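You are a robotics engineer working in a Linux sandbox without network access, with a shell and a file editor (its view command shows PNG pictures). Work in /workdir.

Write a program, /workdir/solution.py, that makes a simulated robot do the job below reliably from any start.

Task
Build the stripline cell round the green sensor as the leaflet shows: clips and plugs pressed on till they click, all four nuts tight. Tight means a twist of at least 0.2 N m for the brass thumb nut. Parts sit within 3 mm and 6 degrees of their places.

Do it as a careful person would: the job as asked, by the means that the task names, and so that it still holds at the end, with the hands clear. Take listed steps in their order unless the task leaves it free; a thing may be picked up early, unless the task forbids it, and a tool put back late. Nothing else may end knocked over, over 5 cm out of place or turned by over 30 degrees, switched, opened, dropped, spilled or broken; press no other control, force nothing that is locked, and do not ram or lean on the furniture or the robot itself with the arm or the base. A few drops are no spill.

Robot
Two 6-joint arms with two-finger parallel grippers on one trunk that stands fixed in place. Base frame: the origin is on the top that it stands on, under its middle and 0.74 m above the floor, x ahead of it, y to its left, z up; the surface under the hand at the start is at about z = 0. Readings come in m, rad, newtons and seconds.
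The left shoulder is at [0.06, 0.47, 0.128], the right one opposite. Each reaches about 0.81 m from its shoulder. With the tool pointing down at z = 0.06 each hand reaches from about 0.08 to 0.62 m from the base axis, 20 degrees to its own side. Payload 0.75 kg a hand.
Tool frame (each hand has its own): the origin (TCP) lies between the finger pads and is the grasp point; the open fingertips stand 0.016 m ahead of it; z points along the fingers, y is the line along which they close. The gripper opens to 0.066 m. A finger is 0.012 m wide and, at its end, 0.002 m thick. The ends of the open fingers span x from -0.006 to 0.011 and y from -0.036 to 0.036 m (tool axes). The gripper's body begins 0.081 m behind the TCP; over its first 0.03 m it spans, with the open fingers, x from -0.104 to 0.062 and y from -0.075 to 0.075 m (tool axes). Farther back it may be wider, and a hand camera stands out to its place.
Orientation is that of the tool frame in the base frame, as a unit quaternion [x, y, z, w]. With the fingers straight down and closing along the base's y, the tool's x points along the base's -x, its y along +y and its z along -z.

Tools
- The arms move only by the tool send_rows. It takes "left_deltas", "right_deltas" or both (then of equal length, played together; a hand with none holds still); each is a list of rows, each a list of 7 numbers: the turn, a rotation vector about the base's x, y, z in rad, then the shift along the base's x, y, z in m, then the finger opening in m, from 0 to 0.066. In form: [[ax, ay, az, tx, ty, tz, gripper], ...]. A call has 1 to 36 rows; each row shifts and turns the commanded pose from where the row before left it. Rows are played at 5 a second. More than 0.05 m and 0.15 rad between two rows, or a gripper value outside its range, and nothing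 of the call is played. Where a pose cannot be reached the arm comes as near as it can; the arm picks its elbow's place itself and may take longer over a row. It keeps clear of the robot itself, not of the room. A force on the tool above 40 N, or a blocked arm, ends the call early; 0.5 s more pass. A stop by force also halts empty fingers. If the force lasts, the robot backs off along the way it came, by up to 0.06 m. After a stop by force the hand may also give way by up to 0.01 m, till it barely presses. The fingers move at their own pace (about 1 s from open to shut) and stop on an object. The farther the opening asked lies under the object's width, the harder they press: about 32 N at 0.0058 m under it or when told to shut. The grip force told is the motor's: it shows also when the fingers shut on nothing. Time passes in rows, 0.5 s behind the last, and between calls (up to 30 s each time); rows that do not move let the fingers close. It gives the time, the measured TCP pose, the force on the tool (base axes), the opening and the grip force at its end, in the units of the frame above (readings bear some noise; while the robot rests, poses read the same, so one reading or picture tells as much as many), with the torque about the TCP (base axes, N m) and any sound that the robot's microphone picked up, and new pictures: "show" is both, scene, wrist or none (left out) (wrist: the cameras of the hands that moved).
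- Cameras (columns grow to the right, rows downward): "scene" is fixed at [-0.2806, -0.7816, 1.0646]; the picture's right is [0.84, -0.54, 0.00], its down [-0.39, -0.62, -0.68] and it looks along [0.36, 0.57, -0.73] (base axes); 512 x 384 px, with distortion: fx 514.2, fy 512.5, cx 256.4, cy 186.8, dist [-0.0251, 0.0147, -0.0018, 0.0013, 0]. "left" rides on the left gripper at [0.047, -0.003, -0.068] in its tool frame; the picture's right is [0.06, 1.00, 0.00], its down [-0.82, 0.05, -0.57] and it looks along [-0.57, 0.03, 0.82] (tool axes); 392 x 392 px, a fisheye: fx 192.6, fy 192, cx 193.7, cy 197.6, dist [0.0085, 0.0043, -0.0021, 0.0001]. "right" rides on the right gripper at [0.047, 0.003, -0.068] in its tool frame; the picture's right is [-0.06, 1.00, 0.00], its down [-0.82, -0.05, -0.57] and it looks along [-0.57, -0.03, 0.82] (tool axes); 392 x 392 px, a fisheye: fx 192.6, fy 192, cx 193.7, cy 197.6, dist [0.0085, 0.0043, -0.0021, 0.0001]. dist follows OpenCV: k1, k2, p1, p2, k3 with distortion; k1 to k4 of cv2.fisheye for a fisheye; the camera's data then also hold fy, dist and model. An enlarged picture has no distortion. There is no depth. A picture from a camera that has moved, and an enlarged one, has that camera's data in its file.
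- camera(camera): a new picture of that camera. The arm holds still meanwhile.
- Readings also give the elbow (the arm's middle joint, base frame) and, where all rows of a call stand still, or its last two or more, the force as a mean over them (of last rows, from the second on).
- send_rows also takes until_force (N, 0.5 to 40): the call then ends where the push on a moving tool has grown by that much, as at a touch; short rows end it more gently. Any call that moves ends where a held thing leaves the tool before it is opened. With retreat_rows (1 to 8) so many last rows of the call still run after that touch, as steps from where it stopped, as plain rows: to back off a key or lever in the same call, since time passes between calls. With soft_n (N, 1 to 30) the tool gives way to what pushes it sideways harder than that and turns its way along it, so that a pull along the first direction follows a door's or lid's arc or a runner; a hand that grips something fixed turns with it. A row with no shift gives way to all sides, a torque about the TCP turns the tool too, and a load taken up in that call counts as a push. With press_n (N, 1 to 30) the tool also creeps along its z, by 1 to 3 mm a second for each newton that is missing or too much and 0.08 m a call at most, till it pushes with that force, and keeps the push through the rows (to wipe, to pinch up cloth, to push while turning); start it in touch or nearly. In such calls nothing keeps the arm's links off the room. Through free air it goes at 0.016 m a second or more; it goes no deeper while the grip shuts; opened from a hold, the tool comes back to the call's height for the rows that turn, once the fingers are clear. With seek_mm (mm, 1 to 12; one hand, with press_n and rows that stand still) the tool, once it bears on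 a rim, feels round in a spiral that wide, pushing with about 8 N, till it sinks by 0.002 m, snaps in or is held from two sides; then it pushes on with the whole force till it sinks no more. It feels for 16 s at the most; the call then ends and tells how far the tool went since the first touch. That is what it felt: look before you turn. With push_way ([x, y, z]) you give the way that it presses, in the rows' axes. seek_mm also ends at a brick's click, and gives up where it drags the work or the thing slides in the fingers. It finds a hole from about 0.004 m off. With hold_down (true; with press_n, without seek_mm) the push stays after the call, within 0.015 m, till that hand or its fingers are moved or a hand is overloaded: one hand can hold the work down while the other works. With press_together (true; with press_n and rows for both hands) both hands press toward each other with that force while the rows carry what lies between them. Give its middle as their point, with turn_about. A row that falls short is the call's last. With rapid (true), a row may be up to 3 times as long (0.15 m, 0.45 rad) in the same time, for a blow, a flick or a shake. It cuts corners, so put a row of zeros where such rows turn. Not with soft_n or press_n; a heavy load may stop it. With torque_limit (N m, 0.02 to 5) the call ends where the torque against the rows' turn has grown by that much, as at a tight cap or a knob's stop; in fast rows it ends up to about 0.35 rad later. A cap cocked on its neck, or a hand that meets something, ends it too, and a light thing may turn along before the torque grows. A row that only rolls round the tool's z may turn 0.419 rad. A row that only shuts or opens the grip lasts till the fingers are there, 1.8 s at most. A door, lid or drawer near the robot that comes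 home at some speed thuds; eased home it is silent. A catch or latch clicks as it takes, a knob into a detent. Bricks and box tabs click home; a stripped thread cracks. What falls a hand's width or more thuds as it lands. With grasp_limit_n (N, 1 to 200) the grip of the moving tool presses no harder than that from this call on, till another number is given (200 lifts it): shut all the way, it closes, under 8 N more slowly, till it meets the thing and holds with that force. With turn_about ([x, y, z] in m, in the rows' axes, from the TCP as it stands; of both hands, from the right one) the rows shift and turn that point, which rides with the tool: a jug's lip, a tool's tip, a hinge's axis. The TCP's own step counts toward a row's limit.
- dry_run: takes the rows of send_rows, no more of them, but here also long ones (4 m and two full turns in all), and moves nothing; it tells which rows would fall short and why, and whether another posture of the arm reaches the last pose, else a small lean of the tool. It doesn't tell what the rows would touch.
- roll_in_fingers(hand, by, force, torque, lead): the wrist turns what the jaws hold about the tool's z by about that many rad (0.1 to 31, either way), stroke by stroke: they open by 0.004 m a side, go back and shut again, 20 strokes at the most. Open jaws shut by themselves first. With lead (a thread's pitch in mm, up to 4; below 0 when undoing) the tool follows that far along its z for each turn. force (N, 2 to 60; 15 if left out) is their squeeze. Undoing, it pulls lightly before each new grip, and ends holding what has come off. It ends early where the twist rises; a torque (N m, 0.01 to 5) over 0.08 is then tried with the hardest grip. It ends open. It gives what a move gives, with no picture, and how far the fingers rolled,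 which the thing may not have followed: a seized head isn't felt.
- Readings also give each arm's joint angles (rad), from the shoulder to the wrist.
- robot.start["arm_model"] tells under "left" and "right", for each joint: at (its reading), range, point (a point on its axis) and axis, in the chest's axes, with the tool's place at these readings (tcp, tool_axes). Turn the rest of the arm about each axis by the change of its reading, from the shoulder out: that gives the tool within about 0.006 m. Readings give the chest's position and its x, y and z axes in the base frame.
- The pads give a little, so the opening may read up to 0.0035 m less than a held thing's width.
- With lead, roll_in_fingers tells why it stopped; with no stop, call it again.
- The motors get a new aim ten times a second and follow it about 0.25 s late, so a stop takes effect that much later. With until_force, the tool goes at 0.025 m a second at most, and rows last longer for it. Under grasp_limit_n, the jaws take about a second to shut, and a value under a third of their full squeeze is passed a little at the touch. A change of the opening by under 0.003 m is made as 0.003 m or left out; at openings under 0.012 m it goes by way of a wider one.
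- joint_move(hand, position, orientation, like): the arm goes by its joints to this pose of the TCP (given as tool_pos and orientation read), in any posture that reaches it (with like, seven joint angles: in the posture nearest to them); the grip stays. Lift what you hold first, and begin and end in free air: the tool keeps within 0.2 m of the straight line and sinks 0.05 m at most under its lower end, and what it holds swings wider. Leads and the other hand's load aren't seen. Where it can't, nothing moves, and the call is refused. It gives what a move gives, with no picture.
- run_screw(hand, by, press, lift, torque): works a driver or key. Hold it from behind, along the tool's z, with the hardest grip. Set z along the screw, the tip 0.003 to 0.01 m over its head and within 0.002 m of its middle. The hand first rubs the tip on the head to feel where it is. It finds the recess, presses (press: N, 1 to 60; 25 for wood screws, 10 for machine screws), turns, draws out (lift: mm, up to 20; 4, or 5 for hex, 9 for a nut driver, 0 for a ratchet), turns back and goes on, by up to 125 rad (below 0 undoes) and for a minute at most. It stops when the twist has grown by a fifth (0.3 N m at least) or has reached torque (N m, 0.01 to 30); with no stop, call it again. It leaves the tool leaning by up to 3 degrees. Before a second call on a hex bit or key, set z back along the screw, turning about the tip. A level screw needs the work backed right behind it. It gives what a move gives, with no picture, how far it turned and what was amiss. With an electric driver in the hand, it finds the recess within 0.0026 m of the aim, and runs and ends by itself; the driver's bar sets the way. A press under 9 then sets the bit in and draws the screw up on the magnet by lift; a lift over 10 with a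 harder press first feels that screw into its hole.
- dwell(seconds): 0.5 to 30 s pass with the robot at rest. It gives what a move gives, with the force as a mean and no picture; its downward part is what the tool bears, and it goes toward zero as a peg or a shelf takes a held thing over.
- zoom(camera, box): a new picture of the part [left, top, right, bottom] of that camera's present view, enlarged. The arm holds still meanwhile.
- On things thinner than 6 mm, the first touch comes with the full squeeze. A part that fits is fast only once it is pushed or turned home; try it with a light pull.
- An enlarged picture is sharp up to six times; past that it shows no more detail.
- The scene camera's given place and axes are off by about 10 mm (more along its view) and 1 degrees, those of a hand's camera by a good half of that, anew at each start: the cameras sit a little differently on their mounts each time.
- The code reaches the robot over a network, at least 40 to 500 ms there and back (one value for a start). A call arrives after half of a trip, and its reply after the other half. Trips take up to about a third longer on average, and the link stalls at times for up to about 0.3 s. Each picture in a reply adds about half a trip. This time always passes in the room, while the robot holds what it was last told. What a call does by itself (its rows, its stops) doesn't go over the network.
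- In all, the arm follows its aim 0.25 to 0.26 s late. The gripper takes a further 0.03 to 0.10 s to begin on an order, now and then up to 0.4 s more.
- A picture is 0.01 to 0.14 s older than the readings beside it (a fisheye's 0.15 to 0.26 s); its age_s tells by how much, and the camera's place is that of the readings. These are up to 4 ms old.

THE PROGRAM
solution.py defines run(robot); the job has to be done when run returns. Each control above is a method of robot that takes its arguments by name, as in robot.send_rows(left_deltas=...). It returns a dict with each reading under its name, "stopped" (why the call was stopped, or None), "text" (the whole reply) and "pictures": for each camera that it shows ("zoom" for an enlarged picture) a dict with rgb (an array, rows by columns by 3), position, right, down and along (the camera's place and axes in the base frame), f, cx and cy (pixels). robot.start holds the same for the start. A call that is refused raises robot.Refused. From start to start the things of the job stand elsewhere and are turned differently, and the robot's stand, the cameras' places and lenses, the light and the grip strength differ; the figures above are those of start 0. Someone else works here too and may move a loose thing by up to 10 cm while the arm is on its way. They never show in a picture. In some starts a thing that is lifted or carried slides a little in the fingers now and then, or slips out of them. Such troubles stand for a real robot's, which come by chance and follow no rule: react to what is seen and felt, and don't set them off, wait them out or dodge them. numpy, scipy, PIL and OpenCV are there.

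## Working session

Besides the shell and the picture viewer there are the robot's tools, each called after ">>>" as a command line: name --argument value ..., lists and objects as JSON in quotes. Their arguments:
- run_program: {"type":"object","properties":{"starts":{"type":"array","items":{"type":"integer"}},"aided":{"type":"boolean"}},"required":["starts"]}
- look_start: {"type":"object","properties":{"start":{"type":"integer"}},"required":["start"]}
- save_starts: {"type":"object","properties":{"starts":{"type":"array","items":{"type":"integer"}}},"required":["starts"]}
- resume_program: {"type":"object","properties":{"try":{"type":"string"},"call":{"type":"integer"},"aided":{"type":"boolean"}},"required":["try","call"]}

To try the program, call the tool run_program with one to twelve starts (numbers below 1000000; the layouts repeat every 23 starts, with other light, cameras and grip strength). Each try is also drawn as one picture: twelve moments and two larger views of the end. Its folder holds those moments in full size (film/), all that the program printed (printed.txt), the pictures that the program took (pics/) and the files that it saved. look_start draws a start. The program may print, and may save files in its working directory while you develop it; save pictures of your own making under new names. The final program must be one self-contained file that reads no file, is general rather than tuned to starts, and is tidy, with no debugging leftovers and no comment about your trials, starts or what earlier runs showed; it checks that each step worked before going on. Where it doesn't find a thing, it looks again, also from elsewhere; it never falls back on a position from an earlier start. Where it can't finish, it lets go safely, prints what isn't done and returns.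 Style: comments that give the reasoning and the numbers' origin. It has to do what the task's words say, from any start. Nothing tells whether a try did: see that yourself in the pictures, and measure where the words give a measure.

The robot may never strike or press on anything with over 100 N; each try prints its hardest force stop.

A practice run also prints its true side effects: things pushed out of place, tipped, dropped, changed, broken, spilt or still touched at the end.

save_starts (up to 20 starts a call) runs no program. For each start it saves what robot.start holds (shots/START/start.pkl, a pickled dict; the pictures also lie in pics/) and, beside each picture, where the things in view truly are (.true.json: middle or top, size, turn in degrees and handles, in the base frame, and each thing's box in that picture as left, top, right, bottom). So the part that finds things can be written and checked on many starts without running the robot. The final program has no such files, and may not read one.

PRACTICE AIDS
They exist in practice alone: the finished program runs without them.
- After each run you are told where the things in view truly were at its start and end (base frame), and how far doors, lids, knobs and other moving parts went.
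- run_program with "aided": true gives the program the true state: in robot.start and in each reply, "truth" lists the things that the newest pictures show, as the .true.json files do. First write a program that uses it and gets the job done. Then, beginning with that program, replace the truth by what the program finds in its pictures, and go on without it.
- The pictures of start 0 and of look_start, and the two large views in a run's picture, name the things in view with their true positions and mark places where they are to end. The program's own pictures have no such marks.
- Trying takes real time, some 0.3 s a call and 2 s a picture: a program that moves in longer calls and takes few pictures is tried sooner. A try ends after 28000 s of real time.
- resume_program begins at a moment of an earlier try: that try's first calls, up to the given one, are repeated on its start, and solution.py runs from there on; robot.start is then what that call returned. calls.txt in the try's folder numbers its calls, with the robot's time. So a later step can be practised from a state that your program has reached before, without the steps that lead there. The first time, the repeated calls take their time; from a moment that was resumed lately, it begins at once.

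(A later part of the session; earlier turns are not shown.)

```bash
cd /workdir && cat src/10_geom.py src/20_cam.py src/30_solids.py
```

```text
"""Builds the stripline cell round the green sensor, step by step as its leaflet shows.

The arms are soft, and their readings are some millimetres and degrees off, while the parts have only 0.3 mm of play.
So the program works by sight and touch:
  1. It learns each arm's errors from views of the base plate, and finds the loose parts by fitting their shapes to
     the edges in the hand cameras' pictures.
  2. It looks at each part again just before it grips it, and measures it in the fingers, and the plate, just before
     it puts it on. Light taps find the last millimetre.
  3. It checks each step: a seated part by a look, a clip or plug by its click, a nut by its twist. After a trouble
     it looks for the part anew and tries again.
"""
import contextlib
import copy
import functools
import itertools
import re

import cv2
import numpy as np
from scipy import ndimage
from scipy.spatial import ConvexHull
from scipy.spatial.transform import Rotation


# ---------------------------------------------------------------------------------------------
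# Poses are 4 x 4 matrices, alone or stacked. Lengths are in metres and angles in radians.

X, Y, Z = np.eye(3)
MM, DEG = 0.001, np.pi / 180
AROUND = np.vstack([np.eye(3), -np.eye(3)])
norm = np.linalg.norm


def unit(v):
    v = np.asarray(v, float)
    return v / np.maximum(norm(v, axis=-1, keepdims=True), 1e-12)


def turn(vector):
    return Rotation.from_rotvec(np.array(vector, float).reshape(-1, 3)).as_matrix().reshape(np.shape(vector) + (3,))


def about(axis, angle):
    return turn(np.multiply.outer(angle, axis))


def frame(R=np.eye(3), p=np.zeros(3)):
    T = np.zeros(np.broadcast_shapes(np.shape(R)[:-2], np.shape(p)[:-1]) + (4, 4))
    T[..., :3, :3], T[..., :3, 3], T[..., 3, 3] = R, p, 1
    return T


def flat(x, y, z=0.0, yaw=0.0):
    return frame(about(Z, yaw), [x, y, z])


def inverse(T):
    back = np.swapaxes(T[..., :3, :3], -1, -2)
    return frame(back, -(back @ T[..., :3, 3:])[..., 0])


def apply(T, points):
    shift = T[..., None, :3, 3] if T.ndim > 2 else T[:3, 3]
    return np.asarray(points, float) @ np.swapaxes(T[..., :3, :3], -1, -2) + shift


def shifted(T, step):
    return frame(T[..., :3, :3], T[..., :3, 3] + step)


def nudged(T, step):
    """T moved by (shift, rotation vector about its own origin), both in the outer frame's axes."""
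    return frame(turn(step[..., 3:]) @ T[..., :3, :3], T[..., :3, 3] + step[..., :3])


def gap(A, B):
    """The step for which nudged(B, step) is A."""
    R = A[..., :3, :3] @ np.swapaxes(B[..., :3, :3], -1, -2)
    return np.concatenate([A[..., :3, 3] - B[..., :3, 3], Rotation.from_matrix(R).as_rotvec()], -1)


def yaw_of(T):
    return np.arctan2(T[1, 0], T[0, 0])


def angle_between(a, b):
    return np.arctan2(norm(np.cross(a, b), axis=-1), np.sum(np.multiply(a, b), -1))


def swing(a, b):
    """The shortest rotation that takes direction a to direction b."""
    axis = np.cross(unit(a), unit(b))
    if norm(axis) < 1e-9:
        axis = np.cross(a, [0.6, 0.8, 0.01])
    return about(unit(axis), angle_between(a, b))


def certainty(*sigmas):
    """Information matrix of independent errors."""
    return np.diag(1 / np.hstack(sigmas) ** 2)


def derivative(function, x, h=1e-6):
    """The function's value at x and its Jacobian there."""
    value = function(x)
    return value, np.stack([(function(x + h * e) - value) / h for e in np.eye(len(x))], -1)


# ---------------------------------------------------------------------------------------------
# Pictures, and the solids that are looked for in them

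def told_pose(data):
    """Where a picture's data say that its camera was."""
    u, _, vt = np.linalg.svd(np.array([data["right"], data["down"], data["along"]], float).T)
    return frame(u @ vt, data["position"])


class Picture:
    """One picture with its lens. Points are given in the camera's own axes (right, down, along)."""

    def __init__(self, data):
        self.rgb = data["rgb"]
        self.f = np.array([data["f"], data.get("fy", data["f"])], float)
        self.c = np.array([data["cx"], data["cy"]], float)
        self.fisheye = data.get("model") == "fisheye"    # else it is an enlarged picture, with no distortion
        self.dist = data.get("dist")
        self.size = np.array(self.rgb.shape[1::-1])
        smooth = cv2.GaussianBlur(self.rgb.astype(np.float32), (0, 0), 0.7)
        self.soft = np.sqrt(smooth + 4)                  # the root evens out the grain of dark and bright things
        # Red and blue against green, and green itself. In logarithms, exposure and colour cast only shift these;
        # the 12 keeps the grain of black things from counting as colour.
        self.hue = np.log(smooth + 12) @ np.float32([[1, 0, 0], [-1, -1, 1], [0, 1, 0]])

    @property
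    def grid(self):
        return np.indices(self.size[::-1])[::-1].transpose(1, 2, 0)

    def _bend(self, t):
        k, t2 = self.dist, t * t
        return 1 + t2 * (k[0] + t2 * (k[1] + t2 * (k[2] + t2 * k[3])))

    def pixel(self, q):
        if self.fisheye:
            r = np.hypot(q[..., 0], q[..., 1]) + 1e-12
            t = np.minimum(np.arctan2(r, q[..., 2]), 1.7)
            x = q[..., :2] * (t * self._bend(t) / r)[..., None]
        else:
            x = q[..., :2] / np.maximum(q[..., 2:], 1e-4)
        return x * self.f + self.c

    def ray(self, uv):
        x = (np.asarray(uv, float) - self.c) / self.f
        if self.fisheye:
            bent = norm(x, axis=-1) + 1e-12
            t = bent
            for _ in range(5):
                t = bent / self._bend(t)
            return np.concatenate([x * (np.sin(t) / bent)[..., None], np.cos(t)[..., None]], -1)
        return unit(np.concatenate([x, np.ones_like(x[..., :1])], -1))

    def shows(self, uv, margin=3):
        inside = np.all((uv >= margin) & (uv <= self.size - 1 - margin), axis=-1)
        if self.fisheye:                                 # the corners lie outside the image circle
            inside &= norm(uv - self.c, axis=-1) < 205 - margin
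        return inside

    def sample(self, layer, uv):
        uv = np.clip(uv, -10, 2000).astype(np.float32)
        grid = uv.reshape(uv.shape[0], -1, 2)
        out = cv2.remap(layer, grid[..., 0], grid[..., 1], cv2.INTER_LINEAR, borderMode=cv2.BORDER_REPLICATE)
        return out.reshape(uv.shape[:-1] + layer.shape[2:])


# Each material's typical look (8-bit RGB), then the mean and spread of its hue less that of the blue bench top.
LOOKS = dict(table=((72, 110, 165), (0.01, -0.01, -0.05), (0.05, 0.05, 0.25)),
             grey=((185, 192, 198), (0.26, -0.28, 0.33), (0.07, 0.09, 0.3)),
             black=((30, 32, 36), (0.22, -0.2, -0.9), (0.1, 0.11, 0.35)),
             wood=((185, 165, 120), (0.4, -0.56, 0.33), (0.04, 0.05, 0.2)),
             brass=((175, 140, 45), (0.46, -0.92, 0.2), (0.07, 0.14, 0.35)),
             copper=((215, 125, 70), (0.7, -0.68, 0), (0.08, 0.12, 0.3)),
             green=((50, 160, 85), (-0.45, -0.72, 0.25), (0.15, 0.12, 0.35)),
             red=((200, 45, 45), (1.27, -0.35, -0.5), (0.25, 0.1, 0.4)),
             blue=((40, 90, 205), (-0.23, 0.26, -0.05), (0.08, 0.07, 0.35)))
MATERIALS = list(LOOKS) + ["steel"]                      # polished steel has no look of its own
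TABLE, GREY, BLACK, WOOD, STEEL = 0, 1, 2, 3, len(LOOKS)
TONES, HUES, HUE_SPREADS = (np.float32(column) for column in zip(*LOOKS.values()))
TONES = np.sqrt(np.vstack([TONES, TONES[GREY]]) + 4)


def spaced(length, step, least=2):
    n = max(least, int(round(length / step)))
    return (np.arange(n) + 0.5) / n


def edge(points, tangent, face, other, eye, bevel=0.0):
    """Rows of (point, tangent, outward direction, point without bevel) along the edge between two faces."""
    outward, shown = unit(face + other), points
    if bevel:
        core = points - bevel * (face + other)
        across = unit(np.cross(tangent, core - eye))
        shown = core + bevel * across * np.sign(np.sum(across * outward, -1, keepdims=True))
    return np.hstack(np.broadcast_arrays(shown, tangent, outward, points))


class Convex:
    """A convex solid, given by its corners. It hides what lies behind it, and shows no edges."""

    def __init__(self, colour, corners):
        self.colour = MATERIALS.index(colour)
        self.corners = np.asarray(corners, float)
        self.planes = np.unique(ConvexHull(self.corners).equations.round(9), axis=0)

    def hit(self, eye, rays):
        """How far along each ray the solid begins (inf for a miss)."""
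        toward = rays @ self.planes[:, :3].T
        toward = np.where(np.abs(toward) < 1e-12, 1e-12, toward)
        t = -(self.planes[:, :3] @ eye + self.planes[:, 3]) / toward
        enter = np.where(toward < 0, t, -np.inf).max(-1)
        leave = np.where(toward > 0, t, np.inf).min(-1)
        return np.where((enter < leave) & (enter > 0), enter, np.inf)

    def edges(self, eye, step):
        return []


class Slab(Convex):
    """A convex outline (counterclockwise) drawn up from z0 to z1."""

    def __init__(self, colour, outline, z0, z1, foot=True, bevel=0.0):
        self.outline, self.z0, self.z1, self.foot, self.bevel = np.asarray(outline, float), z0, z1, foot, bevel
        super().__init__(colour, [[x, y, z] for x, y in self.outline for z in (z0, z1)])

    def edges(self, eye, step):
        found = []
        ring = np.c_[self.outline, np.zeros(len(self.outline))]
        along = unit(np.roll(ring, -1, 0) - ring)
        outward = np.cross(along, Z)
        facing = np.einsum("ij,ij->i", eye - ring, outward) > 0

        def line(a, b, faces, seen):
            if seen[0] ^ seen[1] or (seen[0] and not self.bevel):      # a rounded edge shows only in outline
                length = norm(b - a) - 2 * self.bevel
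                points = a + unit(b - a) * (self.bevel + length * spaced(length, step, 1)[:, None])
                found.append(edge(points, unit(b - a), *faces, eye, self.bevel))
        for i, (a, b) in enumerate(zip(ring, np.roll(ring, -1, 0))):
            line(a + Z * self.z1, b + Z * self.z1, (outward[i], Z), (facing[i], eye[2] > self.z1))
            if self.foot:
                line(a + Z * self.z0, b + Z * self.z0, (outward[i], -Z), (facing[i], eye[2] < self.z0))
            if facing[i] != facing[i - 1] and self.z1 - self.z0 > 2 * step:
                line(a + Z * self.z0, a + Z * self.z1, (outward[i], outward[i - 1]), (True, False))
        return found


def box(colour, x0, x1, y0, y1, z0, z1, **options):
    return Slab(colour, [(x0, y0), (x1, y0), (x1, y1), (x0, y1)], z0, z1, **options)


class Round:
    """An upright cylinder; with z0 equal to z1, a flat disc (a painted ring, the mouth of a hole)."""

    def __init__(self, colour, radius, z0, z1, x=0.0, y=0.0, foot=True, bevel=0.0):
        self.colour = MATERIALS.index(colour)
        self.radius, self.z0, self.z1, self.at = radius, z0, z1, np.array([x, y, 0.0])
        self.foot, self.bevel = foot, bevel
        ring = [(np.cos(a), np.sin(a)) for a in np.arange(12) * np.pi / 6]
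        self.corners = np.array([[x + radius * c, y + radius * s, z] for c, s in ring for z in (z0, z1)])

    def hit(self, eye, rays):
        e = eye - self.at
        a = rays[..., 0] ** 2 + rays[..., 1] ** 2 + 1e-15
        b = rays[..., 0] * e[0] + rays[..., 1] * e[1]
        square = b * b - a * (e[0] ** 2 + e[1] ** 2 - self.radius ** 2)
        root = np.sqrt(np.maximum(square, 0))
        dz = np.where(np.abs(rays[..., 2]) < 1e-12, 1e-12, rays[..., 2])
        t0, t1 = (self.z0 - 2e-5 - e[2]) / dz, (self.z1 + 2e-5 - e[2]) / dz
        enter = np.maximum((-b - root) / a, np.minimum(t0, t1))
        leave = np.minimum((-b + root) / a, np.maximum(t0, t1))
        return np.where((square > 0) & (enter < leave) & (enter > 0), enter, np.inf)

    def edges(self, eye, step):
        e = eye - self.at
        a = 2 * np.pi * spaced(2 * np.pi * self.radius, step, 8)
        out = np.c_[np.cos(a), np.sin(a), 0 * a]
        side_seen = out @ e > self.radius

        def rim(chosen, z, up, bevel=0.0):
            o = out[chosen]
            return edge(self.at + self.radius * o + Z * z, np.cross(Z, o), o, Z * up, eye, bevel)
        if self.z0 == self.z1:
            return [rim(a > 0, self.z0, np.sign(e[2] - self.z0))]
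        top_seen = e[2] > self.z1
        found = [rim(side_seen ^ top_seen if self.bevel else side_seen | top_seen, self.z1, 1, self.bevel)]
        if self.foot:
            found.append(rim(side_seen | (e[2] < self.z0), self.z0, -1))
        far = np.hypot(e[0], e[1])
        if far > 1.2 * self.radius:
            length = self.z1 - self.z0 - self.bevel
            for side in (-1, 1):
                o = about(Z, side * np.arccos(self.radius / far)) @ (e * [1, 1, 0]) / far
                points = self.at + self.radius * o + Z * (self.z0 + length * spaced(length, step)[:, None])
                found.append(edge(points, Z, o, o, eye))
        return found


class Body:
    """Solids that share a pose."""

    def __init__(self, solids, pose):
        self.solids, self.pose = solids, pose
        self.own_corners = np.vstack([solid.corners for solid in solids])
        self.own_middle = (self.own_corners.min(0) + self.own_corners.max(0)) / 2
        self.radius = 1.04 * norm(self.own_corners - self.own_middle, axis=1).max()

    @property
    def at(self):
        return self.pose[:3, 3]

    @property
    def middle(self):
        return apply(self.pose, self.own_middle)

    @property
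    def corners(self):
        return apply(self.pose, self.own_corners)

    def moved(self, pose):
        twin = copy.copy(self)
        twin.pose = pose
        return twin

    def edges(self, eye, step):
        """Edge samples in the outer frame: points, tangents, outward directions, and the sharp edges' points."""
        own = apply(inverse(self.pose), eye)
        rows = np.vstack([row for solid in self.solids for row in solid.edges(own, step)])
        R = self.pose[:3, :3]
        return apply(self.pose, rows[:, :3]), rows[:, 3:6] @ R.T, rows[:, 6:9] @ R.T, apply(self.pose, rows[:, 9:])


def cast(bodies, eye, rays):
    """Distance, material and index of the body that each ray meets first (-1: none)."""
    depth = np.full(rays.shape[:-1], np.inf)
    material = np.zeros(rays.shape[:-1], int)
    which = np.full(rays.shape[:-1], -1)
    for i, body in enumerate(bodies):
        toward = body.middle - eye
        spare = toward @ toward - body.radius ** 2
        near = rays @ toward > (np.sqrt(spare) if spare > 0 else -np.inf)
        if near.any():
            own_eye, own_rays = apply(inverse(body.pose), eye), rays[near] @ body.pose[:3, :3]
            hits = np.array([solid.hit(own_eye, own_rays) for solid in body.solids])
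            first = hits.min(0) < depth[near]
            near[near] = first
            depth[near], which[near] = hits.min(0)[first], i
            material[near] = np.array([solid.colour for solid in body.solids])[hits.argmin(0)[first]]
    return depth, material, which
```

```bash
cd /workdir && cat src/35_parts.py src/38_view.py src/40_fit.py
```

```text
# ---------------------------------------------------------------------------------------------
# The kit and the hand. Their measures (in mm) were taken from enlarged pictures.

def rod(colour, radius, z0, z1, x=0, y=0, bevel=0, **options):
    return Round(colour, *np.array([radius, z0, z1, x, y]) * MM, bevel=bevel * MM, **options)


def block(colour, xs, ys, zs, bevel=0, **options):
    return box(colour, *np.r_[sorted(xs), sorted(ys), sorted(zs)] * MM, bevel=bevel * MM, **options)


def hole(radius, z, x=0, y=0):
    """The mouth of a hole: a dark disc just off the face that it is in."""
    z += 0.05 if z > 0 else -0.05
    return rod("black", radius, z, z, x, y)


def surface(solids, step):
    """Points all over the solids, about `step` apart."""
    points = []
    for solid in solids:
        for triangle in solid.corners[ConvexHull(solid.corners).simplices]:
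            n = int(2 * np.ptp(triangle, axis=0).max() / step) + 1
            points.append(np.array([(a, b, n - a - b) for a in range(n + 1) for b in range(n + 1 - a)]) / n @ triangle)
    points = np.vstack(points)
    sparse = points[np.unique(points // step, axis=0, return_index=True)[1]]
    return np.vstack([sparse] + [solid.corners for solid in solids])


# The plate's frame has x across the plate, y along it toward the blue jack, and its origin on the top face.
PLATE_TOP = 12 * MM
JACK_Y, PIN_Y, STUD_X, STUD_Y = 140, 90, 56, 52
JACK_H, PIN_H, STUD_H = 12.5, 46, 88
SIGNS = (1, -1)
PINS = [(0, s * PIN_Y) for s in SIGNS]
STUDS = [(u * STUD_X, s * STUD_Y) for s in SIGNS for u in SIGNS]

PLATE = [block("grey", (-75, 75), (-165, 165), (-8, 0), foot=False)]
PLATE += [rod("grey", 3, 0, STUD_H, x, y, bevel=1.5) for x, y in STUDS]
for s, colour in zip(SIGNS, ("blue", "red")):
    PLATE += [rod(colour, 16, 0.7, 0.7, 0, s * JACK_Y), rod("grey", 9, 0, JACK_H, 0, s * JACK_Y, foot=False),
              hole(4, JACK_H, 0, s * JACK_Y), rod("brass", 3, 0, PIN_H, 0, s * PIN_Y, bevel=1.2),
              block("grey", (-22.3, 22.3), (s * 29.5, s * 32.3), (0, 5), foot=False)]
    PLATE += [block("grey", (u * 19.5, u * 22.3), (s * 12, s * 29.5), (0, 5), foot=False) for u in SIGNS]

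UPRIGHT, INVERTED, LYING, ON_END = np.eye(3), about(Y, np.pi), about(Y, np.pi / 2), about(X, np.pi / 2)


class Kind:
    """A sort of part. Its frame stands on the face that it is seated on, with z up as it is built in.

    The pads close on its `width`, `hold` above that face. `rests` are the ways in which it can lie loose.
    `seats` are its places on the plate. It first meets its pin, stud or socket `entry` above them, and
    goes down freely till it is `proud` above them; from there it has to be pressed or screwed.
    """

    def __init__(self, name, colour, solids, width, hold, rests, seats, entry, proud=0):
        self.name, self.colour, self.solids, self.rests = name, MATERIALS.index(colour), solids, rests
        self.width, self.hold, self.entry, self.proud = np.array([width, hold, entry, proud]) * MM
        self.seats = [frame(p=np.array(seat) * MM) for seat in seats]
        self.round = isinstance(solids[0], Round)
        self.points = surface([solid for solid in solids if solid.z1 > solid.z0], 8 * MM)
        self.large = np.ptp(solids[0].corners) > 0.15


def tube(radius, length, bore):
    return [rod("grey", radius, 0, length), hole(bore, 0), hole(bore, length)]


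def plug(colour, length, y):
    solids = [rod(colour, 8.3, 11, length, bevel=1.5, foot=False), rod("steel", 9.2, 0, 11), rod("steel", 3.1, -8.3, 0)]
    return Kind(f"{colour} plug", colour, solids, 16.6, 20, ANY_WAY, [(0, y, JACK_H)], 8.3, 4.5)


ANY_WAY = [UPRIGHT, LYING, INVERTED]
STRIP_OUTLINE = np.array([(10, -100), (24, -60), (24, 60), (10, 100), (-10, 100), (-24, 60), (-24, -60), (-10, -100)])
SENSOR = Kind("sensor", "green", [block("green", (-18, 18), (-28, 28), (0, 18), bevel=2)],
              36, 12, ANY_WAY + [ON_END], [(0, 0, 0)], 5)
INSULATOR = Kind("insulator", "grey", tube(10, 34, 3.25),
                 20, 22, [UPRIGHT, LYING], [(x, y, 0) for x, y in PINS], PIN_H)
STRIP = Kind("strip", "copper", [Slab("copper", STRIP_OUTLINE * MM, 0, 2 * MM)] + [hole(3.4, 2, x, y) for x, y in PINS],
             48, 1.5, [UPRIGHT], [(0, 0, 34)], PIN_H - 34)
CLIP = Kind("clip", "black", [rod("black", 8, 0, 15, bevel=2), hole(3.1, 0)],
            16, 8.5, ANY_WAY, [(x, y, 36) for x, y in PINS], PIN_H - 36, 1.5)
PILLAR = Kind("pillar", "grey", tube(9, 72, 3.4),
              18, 58, [UPRIGHT, LYING], [(x, y, 0) for x, y in STUDS], STUD_H)
ROOF = Kind("roof", "black", [block("grey", (-70, 70), (-100, 100), (0, 3)),
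                              block("black", (-8.5, 8.5), (-24.5, 24.5), (3, 27), bevel=2)]
            + [hole(3.5, 3, x, y) for x, y in STUDS], 17, 14, [UPRIGHT], [(0, 0, 72)], STUD_H - 72)
NUT = Kind("nut", "brass", [rod("brass", 12.75, 6, 17), rod("brass", 8, 0, 6), hole(3.3, 0), hole(3.3, 17)],
           25.5, 11, ANY_WAY, [(x, y, 75) for x, y in STUDS], STUD_H - 75, 6.5)
BLUE_PLUG, RED_PLUG = plug("blue", 40, JACK_Y), plug("red", 30, -JACK_Y)
PLUGS = [BLUE_PLUG, RED_PLUG]
PUSH_FITS = [CLIP, *PLUGS]
STEPS = [SENSOR, INSULATOR, STRIP, CLIP, PILLAR, ROOF, NUT, *PLUGS]       # the leaflet's order
# This grey block is no part of the cell, but unless it is known it can be taken for pillars on their sides.
HOLDER = Kind("holder", "grey", [block("grey", (-18, 18), (-45, 45), (0, 12))] + [hole(3.7, 12, 0, s * 25) for s in SIGNS],
              36, 0, [UPRIGHT], [(0, 0, 0)], 0)
PEG = [rod("grey", 3, 0, 28)]                            # what a pillar stands on in its rack

# A finger's corners in the tool frame, with y counted from the tip of its pad: its end, its root and its carriage.
FINGER = [np.array([(-1.5, 0, 16), (6, 0, 16), (8.5, 1.6, 16), (-1.5, 2, 16),
                    (-25.5, 6.7, -50), (-25.5, 26, -45), (21, 26, -45), (21, 6.7, -50), (16.6, 19.8, -25)]) * MM,
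          block("black", (-28, 28), (7, 26), (-50, -45)).corners, block("black", (-18, 18), (7, 26), (-81, -45)).corners]
# The rest of the hand: its rail, its motor, and a camera on either side.
PALM = [block("black", *sides) for sides in (((-22, 22), (-72, 72), (-103, -81)), ((-30, 30), (-20, 20), (-135, -100)),
                                             ((-104, -55), (-21, 21), (-140, -100)), ((20, 62), (-8, 8), (-100, -81)),
                                             ((43, 62), (-8, 8), (-88, -66)))]


@functools.lru_cache(None)
def fingers(width):
    """Both fingers at this opening (mm), 0.7 mm thicker all round: no edge that near to them can be trusted."""
    skin = 0.7 * MM * AROUND
    return [Convex("black", ((corners[:, None] + skin).reshape(-1, 3) + Y * width * MM / 2) * [1, s, 1])
            for corners in FINGER for s in SIGNS]


FINGER_POINTS = surface([Convex("black", FINGER[0])], 5 * MM)
CARRIAGE_POINTS = surface([Convex("black", corners) for corners in FINGER[1:]], 10 * MM)
PALM_POINTS = surface(PALM, 10 * MM)


def hand_points(opening):
    """Points on the fingers, and on the rest of the hand."""
    slim, bulky = (np.vstack([(points + Y * opening / 2) * [1, s, 1] for s in SIGNS])
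                   for points in (FINGER_POINTS, CARRIAGE_POINTS))
    return slim, np.vstack([bulky, PALM_POINTS])


# The robot's own fixed parts: the camera mast, whose pole leans back, and the arms' feet.
FEET = [Body([rod("black", 105, 0, 15), rod("black", 68, 15, 170), block("black", (-200, 0), (-50, 50), (0, 70))],
             flat(0.06, s * 0.47)) for s in SIGNS]
STAND = [Body([rod("grey", 50, 0, 48), rod("black", 38, 48, 105)], frame()),
         Body([rod("black", 23, z, z + 25) for z in range(0, 400, 25)], frame(about(Y, -20 * DEG), [0, 0, 0.09])), *FEET]
# The bench ends 0.57 m to each side, and shelves and cabinets stand right against it.
BENCH_ENDS = [Body([block("grey", (-300, 900), (s * 565, s * 700), (0, 700))], frame()) for s in SIGNS]

# The leaflet is an A3 sheet that leans back on a wedge; the bench's back wall stands just behind it.
EASEL = [Convex("grey", [(x, y, z) for x, z in ((-0.006, 0), (0.15, 0), (0.135, 0.265)) for y in (-0.213, 0.213)])]
WALL = [block("grey", (160, 400), (-700, 700), (0, 700))]
LEAFLET_LEAN = frame(about(Y, -62.5 * DEG))


class View(Picture):
    """A picture from a hand's camera, with the place of that camera and of the fingers."""

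    def __init__(self, data, arm):
        super().__init__(data)
        self.q, self.tool, self.mount, self.table_hue = arm.q, arm.pose, arm.mount, arm.table_hue
        self.fingers = fingers(round(2 * arm.width / MM) / 2)
        self.masked = None, None

    @property
    def camera(self):
        return self.tool @ self.mount

    @property
    def eye(self):
        return self.camera[:3, 3]

    @property
    def hand(self):
        return Body(self.fingers, self.tool)

    def odds(self):
        """How likely each pixel is to show each material."""
        off = np.stack([np.square((self.hue - self.table_hue - mean) / spread).sum(-1)
                        for mean, spread in zip(HUES, HUE_SPREADS)], -1)
        fit = (1 + off / 8) ** -5                        # long tails, for highlights and shadows
        fit /= fit.sum(-1, keepdims=True)
        return np.dstack([fit, fit[..., [GREY, BLACK, WOOD]].sum(-1)])      # what steel may mirror

    def project(self, points):
        return self.pixel(apply(inverse(self.camera), points))

    def sight(self, uv):
        return self.ray(uv) @ self.camera[:3, :3].T

    def on_level(self, uv, z):
        rays = self.sight(uv)
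        return self.eye + rays * ((z - self.eye[2]) / np.minimum(rays[..., 2:], -1e-3))

    def scale(self, point):
        """Pixels for each metre at this point."""
        return self.f[0] / max(norm(point - self.eye), 0.05)

    def near(self, points):
        """Which points are close enough, and seen steeply enough, for a part there to be made out."""
        return norm(points - self.eye, axis=-1) < min(0.45, 1.8 * self.eye[2])

    def covered(self, bodies, grow=0):
        """The pixels that these bodies or the fingers take up, or that lie outside the lens's circle."""
        coarse = self.grid[::2, ::2] + 0.5
        mask = (cast(bodies + [self.hand], self.eye, self.sight(coarse))[2] >= 0) | ~self.shows(coarse, 0)
        mask = cv2.resize(mask.astype(np.uint8), self.size.tolist(), interpolation=cv2.INTER_NEAREST)
        return cv2.dilate(mask, np.ones((2 * grow + 1,) * 2)) > 0

    def at(self, layer, uv):
        """The layer's values at the nearest pixels."""
        u, v = np.moveaxis(np.clip(np.rint(uv), 0, self.size - 1).astype(int), -1, 0)
        return layer[v, u]

    def clear_of(self, bodies, points):
        """Which of the points are in the picture, with neither these bodies nor the fingers before them."""
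        ahead = points - self.eye
        unhidden = cast(bodies + [self.hand], self.eye, unit(ahead))[0] > norm(ahead, axis=-1) - 0.3 * MM
        return unhidden & self.shows(self.project(points))


# ---------------------------------------------------------------------------------------------
# Fitting models to the edges in pictures

class Outline:
    """Where the targets' visible edges should lie in a view, and the materials to both sides of each."""

    def __init__(self, view, targets, others=None, pitch=4.0):
        eye = view.eye
        rows = [body.edges(eye, pitch / view.scale(body.middle)) for body in targets]
        p, t, out, sharp = (np.concatenate(column) for column in zip(*rows))
        uv = view.project(p)
        tangent = view.project(p + 1e-4 * t) - uv
        keep = norm(tangent, axis=1) * norm(p - eye, axis=1) > 0.15e-4 * view.f[0]      # not seen end on
        tangent = unit(tangent)
        normal = np.c_[-tangent[:, 1], tangent[:, 0]]
        # One ray tells whether the edge is hidden, and one to each side what it should look like.
        sight = sharp + 2e-4 * out - eye
        rays = np.stack([unit(sight)] + [view.sight(view.project(sharp) + s * normal) for s in (-1.5, 1.5)])
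        depth, material, _ = cast(targets, eye, rays)
        keep &= depth[0] > norm(sight, axis=1) - 3e-4
        if others is not None:
            far, behind, _ = cast(others + [view.hand], eye, rays)
            keep &= view.shows(uv) & (far > norm(sight, axis=1) - 3e-4).all(0)
            material = np.where(far < depth, behind, material)
        self.p, self.uv, self.tangent, self.normal = p[keep], uv[keep], tangent[keep], normal[keep]
        self.materials = material[1:, keep].T
        self.count = int(keep.sum())


class Trace(Outline):
    """An outline with the picture's contrast across each of its edges."""
    STEP = 0.5                                           # px between the samples of a profile

    def __init__(self, view, targets, others, reach, pitch=4.0):
        super().__init__(view, targets, others, pitch)
        self.offsets = np.arange(-reach, reach + 1e-6, self.STEP)
        # How many pixels an edge moves across itself for each metre that its point moves.
        self.slope = np.stack([np.sum((view.project(self.p + 1e-5 * d) - self.uv) * self.normal, 1)
                               for d in (X, Y, Z)], 1) / 1e-5
        self.contrast = self._contrast(view) if self.count else np.zeros((0, len(self.offsets)))

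    def _contrast(self, view):
        across = np.r_[self.offsets[0] - self.STEP, self.offsets, self.offsets[-1] + self.STEP]
        grid = self.uv[:, None] + across[:, None] * self.normal[:, None]
        beyond = view.at(view.odds, grid[:, [0, -1]])    # where nothing known lies behind, it may be a tray
        sides = np.where((self.materials == TABLE) & (beyond[..., WOOD] > beyond[..., TABLE]), WOOD, self.materials)
        profile = np.mean([view.sample(view.soft, grid + s * self.tangent[:, None]) for s in (-1.2, 0, 1.2)], 0)
        change = (profile[:, 2:] - profile[:, :-2]) / (2 * self.STEP)

        def stress_hue(v):                               # shading changes brightness, but hardly the hue
            return v - 0.5 * v.mean(-1, keepdims=True)

        change = stress_hue(change)
        expected = stress_hue(TONES[sides[:, 1]] - TONES[sides[:, 0]])
        along = np.einsum("ijk,ik->ij", change, unit(expected))
        telling = norm(expected, axis=1) > 2.5
        size = np.where(telling[:, None], np.maximum(along, 0), 0.7 * norm(change, axis=-1))
        return size * view.shows(grid[:, 1:-1], 1)

    def match(self, guess, spread):
        """Where each edge most likely lies (px from its model), given a guess, and how far to trust it."""
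        c = self.contrast
        padded = np.pad(c, ((0, 0), (1, 1)), mode="edge")
        left, right = padded[:, :-2], padded[:, 2:]
        peak = (c > left) & (c >= right)
        place = self.offsets + self.STEP * np.clip(0.5 * (left - right) / np.minimum(left - 2 * c + right, -1e-9), -1, 1)
        strength = peak * c ** 2 / (c ** 2 + 0.25 ** 2) * c / (c.max(1, keepdims=True) + 1e-9)
        odds = strength * np.exp(-0.5 * ((place - guess[:, None]) / spread) ** 2)
        total = odds.sum(1)
        return (odds * place).sum(1) / (total + 1e-12), total / (total + 0.15)

    def jacobian(self, origin):
        """Edge shift for a (shift, turn about origin) of the model."""
        return np.c_[self.slope, np.cross(self.p - origin, self.slope)]


def solve_edges(traces, jacobians, prior, offset, spreads, noise=1.0):
    """Most likely step of the unknowns, their information matrix and each edge's trust.

    `prior` is the information on the unknowns and `offset` how far they already are from its mean.
    The match window narrows from round to round, so that wrong edges drop out. Each is off by `noise` px at least.
    """
    step = np.zeros(len(offset))
    for spread in spreads:
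        info, pull, trusts = prior.copy(), -prior @ offset, []
        for trace, J in zip(traces, jacobians):
            place, trust = trace.match(J @ step, spread)
            weight = trust / max(noise, spread) ** 2
            info = info + J.T @ (J * weight[:, None])
            pull = pull + J.T @ (weight * place)
            trusts.append(trust)
        step = np.linalg.solve(info, pull)
    return step, info, np.concatenate(trusts)


def narrowing(reach):
    """Match windows (px) for round after round, from `reach` down to under a pixel."""
    rounds = []
    while reach > 1.2:
        rounds.append(reach * np.array([1, 0.8, 0.65, 0.55, 0.5]))
        reach /= 2
    return rounds + [np.array([1.2, 1, 0.8, 0.8])]


def fit_body(views, body, others, prior, reach, mean=None, rough=0.0):
    """The body where its edges fit the views, the information on its middle's pose, and the edges' mean trust.

    `prior` is the information on the pose `mean` beforehand, and `reach` (m) how far off an edge may be.
    The model's own shape is off by `rough` (m). That is the same along a whole arc, so it doesn't average out.
    """
    to_middle = frame(p=body.own_middle)
    mean = (body.pose if mean is None else mean) @ to_middle
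    scales = np.array([view.scale(body.middle) for view in views])
    for spreads in narrowing(reach * scales.max()):
        spreads = np.maximum(spreads, rough * scales.max())
        traces = [Trace(view, [body], others, 2 * spreads[0] * scale / scales.max() + 1, max(4, spreads[0]))
                  for view, scale in zip(views, scales)]
        noise = max(1.0, rough * scales.max() * np.sqrt(sum(trace.count for trace in traces) / 4))
        step, info, trust = solve_edges(traces, [trace.jacobian(body.middle) for trace in traces], prior,
                                        gap(body.pose @ to_middle, mean), spreads, noise)
        body = body.moved(nudged(body.pose @ to_middle, step) @ inverse(to_middle))
    # Steel may mirror just what lies behind it, so those of its edges that don't show are not held against the fit.
    steel = np.concatenate([(trace.materials == STEEL).any(1) for trace in traces])
    return body, info, trust.sum() / (np.where(steel, trust, 1).sum() + 5)


def colour_match(view, body, others):
    """How well the picture has the body's colours where it should show, and what share of it does show."""
    corners = view.project(body.corners)
    uv = np.stack(np.meshgrid(*np.linspace(corners.min(0), corners.max(0), 24).T), -1).reshape(-1, 2)
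    rays = view.sight(uv)
    depth, material, which = cast([body], view.eye, rays)
    telling = (which == 0) & (material != STEEL)
    shown = telling & (depth < cast(others + [view.hand], view.eye, rays)[0]) & view.shows(uv)
    if not shown.any():
        return 0.0, 0.0
    odds = view.at(view.odds, uv[shown] + AROUND[:, None, :2])
    odds = (odds / odds[..., :STEEL].max(-1, keepdims=True)).max(0)         # blur mixes the colours at a rim
    return odds[np.arange(shown.sum()), material[shown]].mean(), shown.sum() / telling.sum()


def boundary(view, inner, outer, materials, same=False):
    """How well pairs of pixels show the given materials inside and something else outside.

    Another shade of the same material counts by half, unless that is the `same` that should lie behind.
    """
    def odds(uv):
        return np.take_along_axis(view.at(view.odds, uv), np.broadcast_to(materials, uv.shape[:-1])[..., None], -1)[..., 0]
    contrast = np.square(view.at(view.soft, inner) - view.at(view.soft, outer)).sum(-1)
    return odds(inner) * np.maximum(1 - odds(outer), (1 if same else 0.5) * contrast / (contrast + 1))


def rim_scores(view, body, shifts, margin, unknown, ground):
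    """How well each point of the body's outline fits when it is moved by each of the shifts, and the ways inward.

    The picture is judged `margin` px to both sides of the outline.
    """
    outline = Outline(view, [body], pitch=max(2 * margin, 3))
    rim = (outline.materials == TABLE).sum(1) == 1
    inward = outline.normal[rim] * np.where(outline.materials[rim, 0] == TABLE, 1, -1)[:, None]
    inner, outer = (outline.uv[rim] + s * margin * inward + shifts[:, None] for s in SIGNS)
    blind = view.at(unknown, inner) | view.at(unknown, outer) | ~view.shows(inner, 0)
    return np.where(blind, 0.3, boundary(view, inner, outer, outline.materials[rim].max(1), ground == GREY)), inward


def stands_out(view, body):
    """Whether the picture has an edge on every side of the body; the rim or corner of a plate has it on two at most."""
    (scores,), inward = rim_scores(view, body, np.zeros((1, 2)), 2, view.covered([]), GREY)
    sides = SPINS[::3, :2, 0] @ inward.T > 0.5
    return (sides @ scores >= 0.2 * sides.sum(1)).all()
```

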